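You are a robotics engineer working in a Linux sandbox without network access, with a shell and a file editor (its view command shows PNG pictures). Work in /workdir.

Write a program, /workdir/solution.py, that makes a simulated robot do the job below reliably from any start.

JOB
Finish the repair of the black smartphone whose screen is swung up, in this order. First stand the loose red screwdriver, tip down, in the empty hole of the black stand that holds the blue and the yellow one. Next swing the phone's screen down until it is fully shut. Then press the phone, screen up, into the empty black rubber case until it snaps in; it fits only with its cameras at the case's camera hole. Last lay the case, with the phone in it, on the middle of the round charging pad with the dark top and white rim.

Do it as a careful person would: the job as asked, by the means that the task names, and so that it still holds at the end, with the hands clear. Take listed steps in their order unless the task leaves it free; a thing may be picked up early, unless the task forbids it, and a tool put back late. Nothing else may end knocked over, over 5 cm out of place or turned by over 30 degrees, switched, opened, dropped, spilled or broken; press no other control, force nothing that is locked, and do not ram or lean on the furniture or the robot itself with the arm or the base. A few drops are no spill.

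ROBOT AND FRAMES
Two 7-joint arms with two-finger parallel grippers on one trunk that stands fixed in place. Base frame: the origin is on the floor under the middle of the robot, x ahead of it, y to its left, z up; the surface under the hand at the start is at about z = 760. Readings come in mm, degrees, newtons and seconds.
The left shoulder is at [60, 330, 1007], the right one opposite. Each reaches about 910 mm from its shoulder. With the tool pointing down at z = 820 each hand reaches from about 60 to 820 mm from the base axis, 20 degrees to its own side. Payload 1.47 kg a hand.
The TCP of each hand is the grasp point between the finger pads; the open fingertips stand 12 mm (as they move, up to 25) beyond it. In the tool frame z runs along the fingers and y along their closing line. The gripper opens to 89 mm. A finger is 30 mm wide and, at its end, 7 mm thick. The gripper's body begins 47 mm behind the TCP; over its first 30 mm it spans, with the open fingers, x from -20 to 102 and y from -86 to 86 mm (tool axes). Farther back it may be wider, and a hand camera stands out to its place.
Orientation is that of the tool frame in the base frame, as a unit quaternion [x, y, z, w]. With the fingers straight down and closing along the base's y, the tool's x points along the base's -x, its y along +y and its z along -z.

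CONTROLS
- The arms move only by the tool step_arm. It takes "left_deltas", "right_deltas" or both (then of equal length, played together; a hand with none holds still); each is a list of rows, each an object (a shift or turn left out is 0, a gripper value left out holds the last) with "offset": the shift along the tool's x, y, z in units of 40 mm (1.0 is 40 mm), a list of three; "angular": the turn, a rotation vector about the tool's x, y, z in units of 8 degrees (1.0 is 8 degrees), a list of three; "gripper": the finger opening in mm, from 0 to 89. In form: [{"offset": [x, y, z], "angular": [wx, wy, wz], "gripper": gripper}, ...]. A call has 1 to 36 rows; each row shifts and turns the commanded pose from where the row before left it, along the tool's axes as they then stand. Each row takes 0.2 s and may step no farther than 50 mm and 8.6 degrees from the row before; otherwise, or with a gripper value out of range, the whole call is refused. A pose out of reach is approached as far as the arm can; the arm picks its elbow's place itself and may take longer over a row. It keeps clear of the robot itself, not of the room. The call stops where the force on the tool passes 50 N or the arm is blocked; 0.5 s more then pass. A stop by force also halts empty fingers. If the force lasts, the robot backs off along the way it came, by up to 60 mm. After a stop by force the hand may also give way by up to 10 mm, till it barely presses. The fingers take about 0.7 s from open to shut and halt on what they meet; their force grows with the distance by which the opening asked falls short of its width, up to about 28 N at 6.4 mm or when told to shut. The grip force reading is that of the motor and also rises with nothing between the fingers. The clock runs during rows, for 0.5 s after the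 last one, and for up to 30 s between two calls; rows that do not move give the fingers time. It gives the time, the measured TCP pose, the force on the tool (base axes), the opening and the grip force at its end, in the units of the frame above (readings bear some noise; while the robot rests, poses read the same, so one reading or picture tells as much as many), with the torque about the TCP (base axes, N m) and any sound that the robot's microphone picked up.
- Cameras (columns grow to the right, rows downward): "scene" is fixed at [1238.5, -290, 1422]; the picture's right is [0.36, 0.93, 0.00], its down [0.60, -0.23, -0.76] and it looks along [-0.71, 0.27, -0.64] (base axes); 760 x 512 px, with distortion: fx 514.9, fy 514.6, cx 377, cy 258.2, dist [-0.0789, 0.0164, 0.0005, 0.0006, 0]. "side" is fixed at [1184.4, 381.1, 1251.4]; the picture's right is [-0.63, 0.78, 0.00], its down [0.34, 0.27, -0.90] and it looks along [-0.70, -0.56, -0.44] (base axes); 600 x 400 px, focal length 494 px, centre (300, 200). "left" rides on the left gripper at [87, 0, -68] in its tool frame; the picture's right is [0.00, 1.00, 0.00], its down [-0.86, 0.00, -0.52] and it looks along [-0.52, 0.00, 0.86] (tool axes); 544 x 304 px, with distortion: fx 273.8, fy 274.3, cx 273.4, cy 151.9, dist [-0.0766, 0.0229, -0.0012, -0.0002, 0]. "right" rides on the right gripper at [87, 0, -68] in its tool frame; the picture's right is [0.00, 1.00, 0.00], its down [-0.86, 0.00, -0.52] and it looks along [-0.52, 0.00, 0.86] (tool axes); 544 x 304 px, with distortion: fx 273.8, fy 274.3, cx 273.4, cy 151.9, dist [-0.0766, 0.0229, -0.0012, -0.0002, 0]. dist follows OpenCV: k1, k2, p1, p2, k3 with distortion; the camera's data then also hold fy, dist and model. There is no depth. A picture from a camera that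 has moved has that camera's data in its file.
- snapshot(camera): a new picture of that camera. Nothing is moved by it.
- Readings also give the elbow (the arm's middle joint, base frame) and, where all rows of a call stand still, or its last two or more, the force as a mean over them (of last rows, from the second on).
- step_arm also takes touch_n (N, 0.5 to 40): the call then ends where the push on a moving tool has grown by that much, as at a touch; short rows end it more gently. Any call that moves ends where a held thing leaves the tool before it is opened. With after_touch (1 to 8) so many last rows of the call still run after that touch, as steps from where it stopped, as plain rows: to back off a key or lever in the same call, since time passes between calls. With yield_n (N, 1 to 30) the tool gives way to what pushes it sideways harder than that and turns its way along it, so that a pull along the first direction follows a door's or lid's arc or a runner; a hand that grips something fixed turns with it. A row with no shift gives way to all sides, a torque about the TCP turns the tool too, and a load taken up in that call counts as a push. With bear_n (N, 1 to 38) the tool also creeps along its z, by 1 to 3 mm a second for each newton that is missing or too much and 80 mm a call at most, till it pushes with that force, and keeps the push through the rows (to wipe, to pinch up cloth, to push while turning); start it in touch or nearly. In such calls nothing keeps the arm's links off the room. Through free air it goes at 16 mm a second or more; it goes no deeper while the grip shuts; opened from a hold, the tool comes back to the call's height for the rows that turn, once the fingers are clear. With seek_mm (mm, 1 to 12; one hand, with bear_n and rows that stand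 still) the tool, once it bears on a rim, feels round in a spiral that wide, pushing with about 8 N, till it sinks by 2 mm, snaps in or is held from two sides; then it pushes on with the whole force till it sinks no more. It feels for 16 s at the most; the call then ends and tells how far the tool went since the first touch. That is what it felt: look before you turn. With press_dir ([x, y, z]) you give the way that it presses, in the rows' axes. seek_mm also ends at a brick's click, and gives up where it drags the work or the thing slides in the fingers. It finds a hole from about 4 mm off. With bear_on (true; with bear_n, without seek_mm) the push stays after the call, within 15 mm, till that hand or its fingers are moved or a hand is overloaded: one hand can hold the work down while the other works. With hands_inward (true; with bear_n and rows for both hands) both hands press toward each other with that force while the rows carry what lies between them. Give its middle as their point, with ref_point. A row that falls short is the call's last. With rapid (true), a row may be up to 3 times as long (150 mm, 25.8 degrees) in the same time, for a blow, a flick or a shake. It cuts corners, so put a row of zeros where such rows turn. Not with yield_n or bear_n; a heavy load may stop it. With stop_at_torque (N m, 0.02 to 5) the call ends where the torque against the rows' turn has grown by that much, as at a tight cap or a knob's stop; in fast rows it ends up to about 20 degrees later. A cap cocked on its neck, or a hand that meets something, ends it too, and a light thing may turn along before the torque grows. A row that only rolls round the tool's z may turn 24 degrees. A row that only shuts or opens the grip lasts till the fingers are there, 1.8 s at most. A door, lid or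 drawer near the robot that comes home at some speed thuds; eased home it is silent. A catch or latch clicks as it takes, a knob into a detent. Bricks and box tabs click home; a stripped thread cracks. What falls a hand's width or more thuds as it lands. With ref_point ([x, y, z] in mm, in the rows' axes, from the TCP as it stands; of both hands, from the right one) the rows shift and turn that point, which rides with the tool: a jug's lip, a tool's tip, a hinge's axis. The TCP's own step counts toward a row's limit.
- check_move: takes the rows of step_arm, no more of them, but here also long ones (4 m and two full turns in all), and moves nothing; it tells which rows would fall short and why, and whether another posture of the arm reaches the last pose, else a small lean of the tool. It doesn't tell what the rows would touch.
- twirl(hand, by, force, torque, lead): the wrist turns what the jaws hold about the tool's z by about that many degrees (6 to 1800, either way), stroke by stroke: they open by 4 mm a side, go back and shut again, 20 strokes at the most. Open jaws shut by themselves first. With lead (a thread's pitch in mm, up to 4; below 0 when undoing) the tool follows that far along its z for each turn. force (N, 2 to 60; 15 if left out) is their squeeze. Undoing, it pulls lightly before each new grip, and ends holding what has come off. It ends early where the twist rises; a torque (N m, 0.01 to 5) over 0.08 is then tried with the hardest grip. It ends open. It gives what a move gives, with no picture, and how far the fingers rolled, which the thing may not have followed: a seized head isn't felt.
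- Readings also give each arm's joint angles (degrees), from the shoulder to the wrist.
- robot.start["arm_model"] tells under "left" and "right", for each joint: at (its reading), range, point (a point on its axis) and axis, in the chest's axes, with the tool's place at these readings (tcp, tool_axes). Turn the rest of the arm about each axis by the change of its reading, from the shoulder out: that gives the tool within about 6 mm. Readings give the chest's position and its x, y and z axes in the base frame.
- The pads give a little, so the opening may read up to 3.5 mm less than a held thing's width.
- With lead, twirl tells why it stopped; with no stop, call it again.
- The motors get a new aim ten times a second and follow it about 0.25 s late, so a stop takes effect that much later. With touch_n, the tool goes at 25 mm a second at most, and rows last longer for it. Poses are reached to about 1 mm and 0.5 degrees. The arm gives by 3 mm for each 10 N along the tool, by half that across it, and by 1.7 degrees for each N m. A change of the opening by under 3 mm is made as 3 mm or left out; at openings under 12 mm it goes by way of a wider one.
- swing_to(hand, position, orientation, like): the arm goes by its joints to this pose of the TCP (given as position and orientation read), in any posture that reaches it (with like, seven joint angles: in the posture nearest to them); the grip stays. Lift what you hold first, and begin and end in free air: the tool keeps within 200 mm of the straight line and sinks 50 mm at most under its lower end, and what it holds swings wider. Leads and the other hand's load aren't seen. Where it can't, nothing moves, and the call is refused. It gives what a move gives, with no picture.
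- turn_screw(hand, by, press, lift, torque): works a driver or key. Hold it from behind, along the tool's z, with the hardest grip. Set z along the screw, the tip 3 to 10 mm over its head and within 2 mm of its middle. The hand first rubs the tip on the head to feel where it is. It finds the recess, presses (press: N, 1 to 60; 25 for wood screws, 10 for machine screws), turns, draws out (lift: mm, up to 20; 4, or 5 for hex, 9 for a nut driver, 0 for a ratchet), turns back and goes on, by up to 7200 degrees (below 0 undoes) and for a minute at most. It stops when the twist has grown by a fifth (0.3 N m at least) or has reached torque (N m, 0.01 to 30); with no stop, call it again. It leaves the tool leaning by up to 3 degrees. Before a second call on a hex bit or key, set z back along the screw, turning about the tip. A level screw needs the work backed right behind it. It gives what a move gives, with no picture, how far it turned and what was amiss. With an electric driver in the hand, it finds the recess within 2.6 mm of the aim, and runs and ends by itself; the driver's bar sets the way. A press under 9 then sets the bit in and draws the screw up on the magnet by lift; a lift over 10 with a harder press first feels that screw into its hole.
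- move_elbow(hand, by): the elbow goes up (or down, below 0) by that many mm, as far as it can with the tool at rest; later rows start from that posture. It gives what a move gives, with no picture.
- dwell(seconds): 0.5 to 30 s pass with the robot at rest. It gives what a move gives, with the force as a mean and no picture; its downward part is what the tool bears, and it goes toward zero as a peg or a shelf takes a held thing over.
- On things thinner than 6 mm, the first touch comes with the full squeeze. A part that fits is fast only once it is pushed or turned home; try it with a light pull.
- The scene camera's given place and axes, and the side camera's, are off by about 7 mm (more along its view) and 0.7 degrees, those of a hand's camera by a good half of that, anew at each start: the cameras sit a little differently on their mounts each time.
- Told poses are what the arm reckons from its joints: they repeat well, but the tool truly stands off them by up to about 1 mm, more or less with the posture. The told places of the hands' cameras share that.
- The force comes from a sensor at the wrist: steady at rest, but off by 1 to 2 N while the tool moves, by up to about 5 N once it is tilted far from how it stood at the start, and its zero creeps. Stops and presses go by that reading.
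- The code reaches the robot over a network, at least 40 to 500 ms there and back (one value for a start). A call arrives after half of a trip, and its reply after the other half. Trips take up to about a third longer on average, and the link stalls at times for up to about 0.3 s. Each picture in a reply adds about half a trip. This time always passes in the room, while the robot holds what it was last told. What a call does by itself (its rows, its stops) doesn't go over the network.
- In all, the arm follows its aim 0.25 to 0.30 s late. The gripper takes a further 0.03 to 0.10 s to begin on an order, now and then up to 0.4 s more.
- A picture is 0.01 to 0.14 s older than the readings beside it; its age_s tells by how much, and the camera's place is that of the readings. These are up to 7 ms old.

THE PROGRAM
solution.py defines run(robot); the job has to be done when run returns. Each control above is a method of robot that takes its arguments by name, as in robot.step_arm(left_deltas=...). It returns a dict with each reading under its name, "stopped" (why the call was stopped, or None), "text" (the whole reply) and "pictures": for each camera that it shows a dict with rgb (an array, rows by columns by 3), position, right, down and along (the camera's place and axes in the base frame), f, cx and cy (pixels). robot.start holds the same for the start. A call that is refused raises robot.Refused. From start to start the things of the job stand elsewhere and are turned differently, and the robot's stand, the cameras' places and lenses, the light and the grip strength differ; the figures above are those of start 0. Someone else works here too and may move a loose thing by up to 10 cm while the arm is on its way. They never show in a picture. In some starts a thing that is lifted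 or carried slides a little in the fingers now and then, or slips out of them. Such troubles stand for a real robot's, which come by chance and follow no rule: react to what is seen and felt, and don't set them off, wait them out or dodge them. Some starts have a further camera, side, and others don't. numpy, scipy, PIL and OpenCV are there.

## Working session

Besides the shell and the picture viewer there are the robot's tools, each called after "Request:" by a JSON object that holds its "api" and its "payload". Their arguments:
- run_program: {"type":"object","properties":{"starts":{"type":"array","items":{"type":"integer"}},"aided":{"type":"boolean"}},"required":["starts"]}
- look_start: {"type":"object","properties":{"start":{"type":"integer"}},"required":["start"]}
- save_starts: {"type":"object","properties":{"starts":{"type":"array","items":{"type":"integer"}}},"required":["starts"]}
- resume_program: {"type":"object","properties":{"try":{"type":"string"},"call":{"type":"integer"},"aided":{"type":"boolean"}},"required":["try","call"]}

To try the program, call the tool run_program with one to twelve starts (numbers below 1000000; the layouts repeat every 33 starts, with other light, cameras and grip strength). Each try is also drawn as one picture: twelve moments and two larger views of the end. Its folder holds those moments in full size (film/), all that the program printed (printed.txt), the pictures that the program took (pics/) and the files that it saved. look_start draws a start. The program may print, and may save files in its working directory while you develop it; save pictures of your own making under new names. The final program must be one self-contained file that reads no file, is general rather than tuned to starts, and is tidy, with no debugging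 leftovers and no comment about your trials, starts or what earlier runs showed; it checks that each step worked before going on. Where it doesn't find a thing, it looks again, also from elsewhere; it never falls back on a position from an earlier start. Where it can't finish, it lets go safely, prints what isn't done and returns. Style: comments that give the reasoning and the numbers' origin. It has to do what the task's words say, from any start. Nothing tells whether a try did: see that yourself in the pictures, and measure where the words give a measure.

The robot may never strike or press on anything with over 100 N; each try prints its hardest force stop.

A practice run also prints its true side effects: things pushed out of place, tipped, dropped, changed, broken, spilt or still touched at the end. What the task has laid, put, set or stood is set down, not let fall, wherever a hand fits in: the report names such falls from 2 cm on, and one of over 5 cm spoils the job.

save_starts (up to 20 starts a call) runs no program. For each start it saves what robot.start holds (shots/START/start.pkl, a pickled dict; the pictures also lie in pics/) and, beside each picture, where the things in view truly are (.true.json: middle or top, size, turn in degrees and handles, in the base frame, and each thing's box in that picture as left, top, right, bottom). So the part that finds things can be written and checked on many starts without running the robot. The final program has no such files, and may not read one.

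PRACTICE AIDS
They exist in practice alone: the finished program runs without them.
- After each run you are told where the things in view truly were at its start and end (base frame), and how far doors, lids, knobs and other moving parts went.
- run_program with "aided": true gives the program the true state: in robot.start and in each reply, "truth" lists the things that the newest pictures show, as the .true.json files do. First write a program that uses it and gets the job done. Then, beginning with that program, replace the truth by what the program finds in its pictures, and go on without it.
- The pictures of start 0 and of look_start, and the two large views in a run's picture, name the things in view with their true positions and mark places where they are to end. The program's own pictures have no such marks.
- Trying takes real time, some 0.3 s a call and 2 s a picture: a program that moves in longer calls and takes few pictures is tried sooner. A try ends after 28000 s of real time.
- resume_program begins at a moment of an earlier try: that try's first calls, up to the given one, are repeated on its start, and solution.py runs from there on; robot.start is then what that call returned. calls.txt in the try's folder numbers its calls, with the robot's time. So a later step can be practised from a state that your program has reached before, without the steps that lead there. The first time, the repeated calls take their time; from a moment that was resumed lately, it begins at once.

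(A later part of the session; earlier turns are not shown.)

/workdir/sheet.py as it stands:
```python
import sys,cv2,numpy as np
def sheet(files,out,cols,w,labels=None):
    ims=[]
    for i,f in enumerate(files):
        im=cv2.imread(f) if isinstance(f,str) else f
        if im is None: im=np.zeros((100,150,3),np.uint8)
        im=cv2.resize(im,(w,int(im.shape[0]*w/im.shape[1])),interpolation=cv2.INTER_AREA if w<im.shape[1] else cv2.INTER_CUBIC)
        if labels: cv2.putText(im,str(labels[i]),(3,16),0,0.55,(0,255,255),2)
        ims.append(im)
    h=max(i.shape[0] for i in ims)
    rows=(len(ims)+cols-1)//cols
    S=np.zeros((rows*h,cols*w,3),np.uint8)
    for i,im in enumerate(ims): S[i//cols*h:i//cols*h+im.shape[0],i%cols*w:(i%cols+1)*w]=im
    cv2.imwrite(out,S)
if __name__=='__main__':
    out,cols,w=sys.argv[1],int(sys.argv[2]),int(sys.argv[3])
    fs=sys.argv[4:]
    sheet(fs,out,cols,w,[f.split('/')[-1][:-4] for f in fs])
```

```bash
cd /workdir; ls runs/008_start0; cut -c1-200 runs/008_start0/log.txt | head -70; grep -rh "stopped in row" runs/*/log.txt runs/*/printed.txt 2>/dev/null | grep -o "stopped in row.*" | sed -E 's/[0-9.]+/N/g' | cut -c1-260| sort | uniq -c | sort -rn | head -5; grep -h "seek" -A1 runs/011*/log.txt | cut -c1-400 | head
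```

```text
calls.txt
film
film.png
log.txt
pics
printed.txt
solution.py
t2.3 swing right [ 380 -420 1050] err [ 0.   0.6 -0.1] 0.11 like [  56.  -51.  -47.  127.  -35.   92. -160.] q [54.5, -50.5, -46.5, 127.6, -33.9, 91.8, -160.5] stop None
t4.5 swing left [577  82 930] err [ 0.1 -0.3  0.1] 0.18 like [  48.   24.  -27.   95.   11.   64. -125.] q [45.4, 23.4, -23.6, 94.5, 10.1, 64.5, -123.8] stop None
t6.3 grip left 0 -> 0.0 22.6 F [0.0, -0.3, -0.1]
t7.4 go left [623.86  19.81 899.31] err [0.34 0.39 0.59] 0.18 F [-0.2, -0.4, 0.2] w 0.0 q [42.3, 39.6, -19.9, 74.1, 13.3, 68.6, -121.2] stop None pics []
t8.7 go left [623.86  19.81 839.31] err [-0.56 -0.21 -0.21] 0.48 F [0.1, -0.4, 0.0] w 0.0 q [41.5, 42.4, -18.0, 79.5, 14.3, 60.0, -122.0] stop None pics []
      * {'name': 'phone screen', 'centre': [600.0, 52.0, 804.0], 'pivot': [599.0, 54.0, 768.0], 'now': 95.0}
      * {'name': 'black smartphone', 'centre': [577.0, 82.0, 763.0], 'yaw': -143.0, 'tilt': 0, 'foot_top_z': [760.0, 766.0]}
 path [607.0, 42.0, 849.7] [0.0, -0.4, 0.0] None
      + {}
      * {'name': 'phone screen', 'centre': [599.0, 54.0, 804.0], 'pivot': [599.0, 54.0, 768.0], 'now': 91.0}
      * {'name': 'black smartphone', 'centre': [577.0, 82.0, 763.0], 'yaw': -143.0, 'tilt': 0, 'foot_top_z': [760.0, 766.0]}
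 path [588.8, 65.9, 844.6] [0.1, -0.5, -0.1] None
      + {}
      * {'name': 'phone screen', 'centre': [581.0, 78.0, 787.0], 'pivot': [599.0, 54.0, 768.0], 'now': 34.1}
      * {'name': 'black smartphone', 'centre': [577.0, 82.0, 763.0], 'yaw': -143.0, 'tilt': 0, 'foot_top_z': [760.0, 766.0]}
 path [575.6, 84.6, 824.9] [-0.2, -0.5, 0.0] None
      + {}
      * {'name': 'phone screen', 'centre': [577.0, 82.0, 769.0], 'pivot': [599.0, 54.0, 768.0], 'now': 2.3}
      * {'name': 'black smartphone', 'centre': [577.0, 82.0, 763.0], 'yaw': -143.0, 'tilt': 0, 'foot_top_z': [760.0, 766.0]}
 path [569.8, 91.8, 801.6] [0.1, -0.1, 0.1] None
      + {}
      * {'name': 'phone screen', 'centre': [577.0, 82.0, 768.0], 'pivot': [599.0, 54.0, 768.0], 'now': 2.1}
      * {'name': 'black smartphone', 'centre': [577.0, 82.0, 763.0], 'yaw': -143.0, 'tilt': 0, 'foot_top_z': [760.0, 766.0]}
t18.8 go left [569.8  91.8 786.6] err [-0.3 -0.2  7.2] 0.20 F [-0.1, 0.1, 1.7] w 0.0 q [43.6, 32.2, -20.7, 105.4, 15.2, 45.2, -128.1] stop stopped in row 7 (left hand): the force on the tool changed b
      + {'stopped in row 7 (left hand)': "the force on the tool changed by as much as was asked; the commanded pose now lies on the row's line, as far along as the tool got"}
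      * {'name': 'phone screen', 'centre': [577.0, 82.0, 768.0], 'pivot': [599.0, 54.0, 768.0], 'now': 1.7}
      * {'name': 'black smartphone', 'centre': [577.0, 82.0, 763.0], 'yaw': -143.0, 'tilt': 0, 'foot_top_z': [760.0, 766.0]}
bear 5 [569.5, 91.6, 793.3] [-1.8, 0.9, 4.7]
      + {}
      * {'name': 'phone screen', 'centre': [577.0, 82.0, 768.0], 'pivot': [599.0, 54.0, 768.0], 'now': 1.3}
      * {'name': 'black smartphone', 'centre': [577.0, 82.0, 763.0], 'yaw': -143.0, 'tilt': 0, 'foot_top_z': [760.0, 766.0]}
bear 10 [569.9, 91.2, 792.3] [-2.1, 1.1, 9.4]
      + {'heard': 'click'}
      * {'name': 'phone screen', 'centre': [578.0, 82.0, 767.0], 'pivot': [599.0, 54.0, 768.0], 'now': -0.0}
      * {'name': 'black smartphone', 'centre': [578.0, 82.0, 763.0], 'yaw': -143.0, 'tilt': 0, 'foot_top_z': [760.0, 766.0]}
bear 15 [570.0, 91.2, 792.3] [-5.1, 2.2, 14.8]
      + {}
      * {'name': 'phone screen', 'centre': [578.0, 82.0, 767.0], 'pivot': [599.0, 54.0, 768.0], 'now': -0.0}
      * {'name': 'black smartphone', 'centre': [578.0, 82.0, 763.0], 'yaw': -143.0, 'tilt': 0, 'foot_top_z': [760.0, 766.0]}
bear 20 [570.0, 91.2, 792.2] [-7.6, 3.4, 20.2]
      + {}
      * {'name': 'phone screen', 'centre': [578.0, 82.0, 767.0], 'pivot': [599.0, 54.0, 768.0], 'now': -0.0}
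      * {'name': 'black smartphone', 'centre': [578.0, 82.0, 763.0], 'yaw': -143.0, 'tilt': 0, 'foot_top_z': [760.0, 766.0]}
bear 28 [570.2, 91.2, 792.1] [-11.7, 5.2, 27.8]
      + {}
      * {'name': 'phone screen', 'centre': [578.0, 82.0, 767.0], 'pivot': [599.0, 54.0, 768.0], 'now': -0.0}
      * {'name': 'black smartphone', 'centre': [578.0, 82.0, 763.0], 'yaw': -143.0, 'tilt': 0, 'foot_top_z': [760.0, 766.0]}
bear 36 [570.3, 91.1, 792.1] [-15.7, 6.8, 35.0]
      + {}
      * {'name': 'phone screen', 'centre': [578.0, 82.0, 767.0], 'pivot': [599.0, 54.0, 768.0], 'now': -0.0}
      * {'name': 'black smartphone', 'centre': [578.0, 82.0, 763.0], 'yaw': -143.0, 'tilt': 0, 'foot_top_z': [760.0, 766.0]}
t30.6 go left [570.3  91.1 892.1] err [ -0.4   0.9 -19.1] 0.38 F [0.0, -0.2, 0.1] w 0.0 q [43.3, 24.4, -21.0, 102.4, 10.5, 55.0, -124.7] stop None pics []
      * {'name': 'phone screen', 'centre': [578.0, 82.0, 767.0], 'pivot': [599.0, 54.0, 768.0], 'now': -0.0}
      * {'name': 'black smartphone', 'centre': [578.0, 82.0, 763.0], 'yaw': -143.0, 'tilt': 0, 'foot_top_z': [760.0, 766.0]}
t32.0 grip left 89 -> 88.8 0.0 F [0.3, -0.2, 0.1]
t34.0 swing left [553.43 113.27 859.77] err [-0.13  0.03  0.33] 0.37 like [ 42.  12. -20. 130.  61.  21. -84.] q [38.6, 11.6, -16.0, 129.9, 60.0, 21.0, -83.0] stop None
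t36.5 swing left [564.    72.21 866.11] err [-0.4   0.19  0.29] 0.25 like [  35.   24.   -9.  102.    5.   54. -119.] q [33.1, 24.5, -6.8, 101.7, 3.5, 54.3, -118.4] stop None
t39.2 swing left [416.86 -56.23 868.11] err [-0.66 -0.27  0.09] 0.19 like [ 55.  17.  -8. 112.   3.  51. -49.] q [53.9, 16.9, -7.1, 112.6, 2.7, 50.4, -48.5] stop None
      * {'name': 'black phone case', 'centre': [418.0, -40.0, 765.0], 'yaw': -94.0, 'tilt': 0, 'foot_top_z': [760.0, 770.0]}
t42.0 swing left [575.6   80.19 869.6 ] err [-0.2   0.01  0.  ] 0.32 like [  32.   25.   -7.  100.    3.   55. -119.] q [29.2, 25.2, -4.0, 100.0, 2.4, 55.0, -119.0] stop None
t43.4 grip left 84 -> 84.0 0.0 F [-0.3, -0.4, 0.1]
t44.7 go left [575.6   80.19 794.6 ] err [ 0.1   0.61 -0.1 ] 0.23 F [0.1, 0.2, 0.0] w 84.0 q [28.6, 31.9, -3.1, 103.0, 2.2, 45.1, -118.4] stop None pics []
t46.4 go left [575.6   80.19 779.6 ] err [ 0.2  -0.19 -0.2 ] 0.23 F [0.1, 0.2, 0.3] w 84.0 q [30.0, 33.6, -4.6, 103.1, 3.6, 43.3, -119.3] stop None pics []
t48.3 grip left 0 -> 71.6 27.6 F [-0.5, -0.6, 0.2]
      * {'name': 'phone screen', 'centre': [578.0, 81.0, 767.0], 'pivot': [599.0, 53.0, 768.0], 'now': -0.0}
      * {'name': 'black smartphone', 'centre': [578.0, 81.0, 763.0], 'yaw': -143.0, 'tilt': 0, 'foot_top_z': [760.0, 766.0]}
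      * phone power key none
off [-2.89 -0.62 16.71]
t50.3 go left [575.6   80.19 819.6 ] err [ 0.5  -0.29  0.  ] 0.20 F [-0.1, -0.1, -1.7] w 71.6 q [29.8, 29.6, -4.4, 102.1, 2.8, 48.4, -119.2] stop None pics []
      * {'name': 'phone screen', 'centre': [579.0, 82.0, 807.0], 'pivot': [600.0, 53.0, 808.0], 'now': -0.0}
     41 stopped in row N (left hand): the force on the tool changed by as much as was asked; the commanded pose now lies on the row's line, as far along as the tool got pics []
     10 stopped in row N (right hand): the force on the tool changed by as much as was asked; the commanded pose now lies on the row's line, as far along as the tool got pics []
      4 stopped in row N (left hand)': "the force on the tool changed by as much as was asked; the commanded pose now lies on the row's line, as far along as the tool got"}
      2 stopped in row N (left hand): the held thing left the tool; the commanded pose is now the measured one pics []
      2 stopped in row N (left hand): it sank and bears again, or is held from two sides; the commanded pose is now the measured one ([N, -N, N], -N, N, [N, N], [N, -N, N], -N, N)
TRIAL seek 1.5 1 0 rise 14.2 ([404.0, -37.0, 773.0], -96.0, 0, [770.0, 776.0], [402.0, -35.0, 765.0], -96.0, 0.2)
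TRIAL  seek 79.6 8.800000000000068 [0.7, -0.7, 0.7] stopped in row 3 (left hand): it sank and bears again, or is held from two sides; the commanded pose is now the measured one ([399.0, -38.0, 768.0], -97.0, 1, [763.0, 772.0], [399.0, -38.0, 765.0], -98.0, 0.2)
      + {'the left tool went since the first touch': [-5.0, -0.9, -5.4], 'stopped in row 3 (left hand)': 'it sank and bears again, or is held from two sides; the commanded pose is now the measured one'}
--
TRIAL seek -1 -1.5 0.7 rise 13.2 ([400.0, -37.0, 772.0], -96.0, 0, [769.0, 775.0], [401.0, -38.0, 765.0], -97.0, 0.1)
TRIAL  seek 97.6 8.600000000000023 [-7.1, -2.0, 6.8] None ([400.0, -29.0, 767.0], -97.0, 1, [763.0, 771.0], [400.0, -29.0, 765.0], -98.0, 0.2)
      + {'the left tool went since the first touch': [0.3, 8.7, -4.2]}
--
TRIAL seek 1 0 -1 rise 13.2 ([403.0, -33.0, 772.0], -97.0, 0, [769.0, 775.0], [403.0, -32.0, 765.0], -96.0, 0.2)
TRIAL  seek 110.5 8.700000000000045 [1.3, -1.4, 0.6] stopped in row 3 (left hand): it sank and bears again, or is held from two sides; the commanded pose is now the measured one ([401.0, -34.0, 767.0], -98.0, 0, [764.0, 771.0], [401.0, -34.0, 765.0], -98.0, 0.2)
```

```bash
cd /workdir; ls runs/008_start0/pics/*.png | xargs -n1 basename | tr '\n' ' '; cd runs/008_start0/pics; f=($(ls *left.png)); python3 /workdir/sheet.py /workdir/v/a.png 2 760 ${f[3]} ${f[5]} ${f[7]} ${f[9]} ${f[10]} ${f[12]}
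```

```text
000_left.png 000_right.png 000_scene.png 000_side.png 003_left.png 013_side.png 027_left.png 030_left.png 032_left.png 035_left.png 040_left.png 042_left.png 045_left.png 047_left.png 049_left.png 052_left.png 055_left.png 056_side.png 072_left.png 073_side.png 
```

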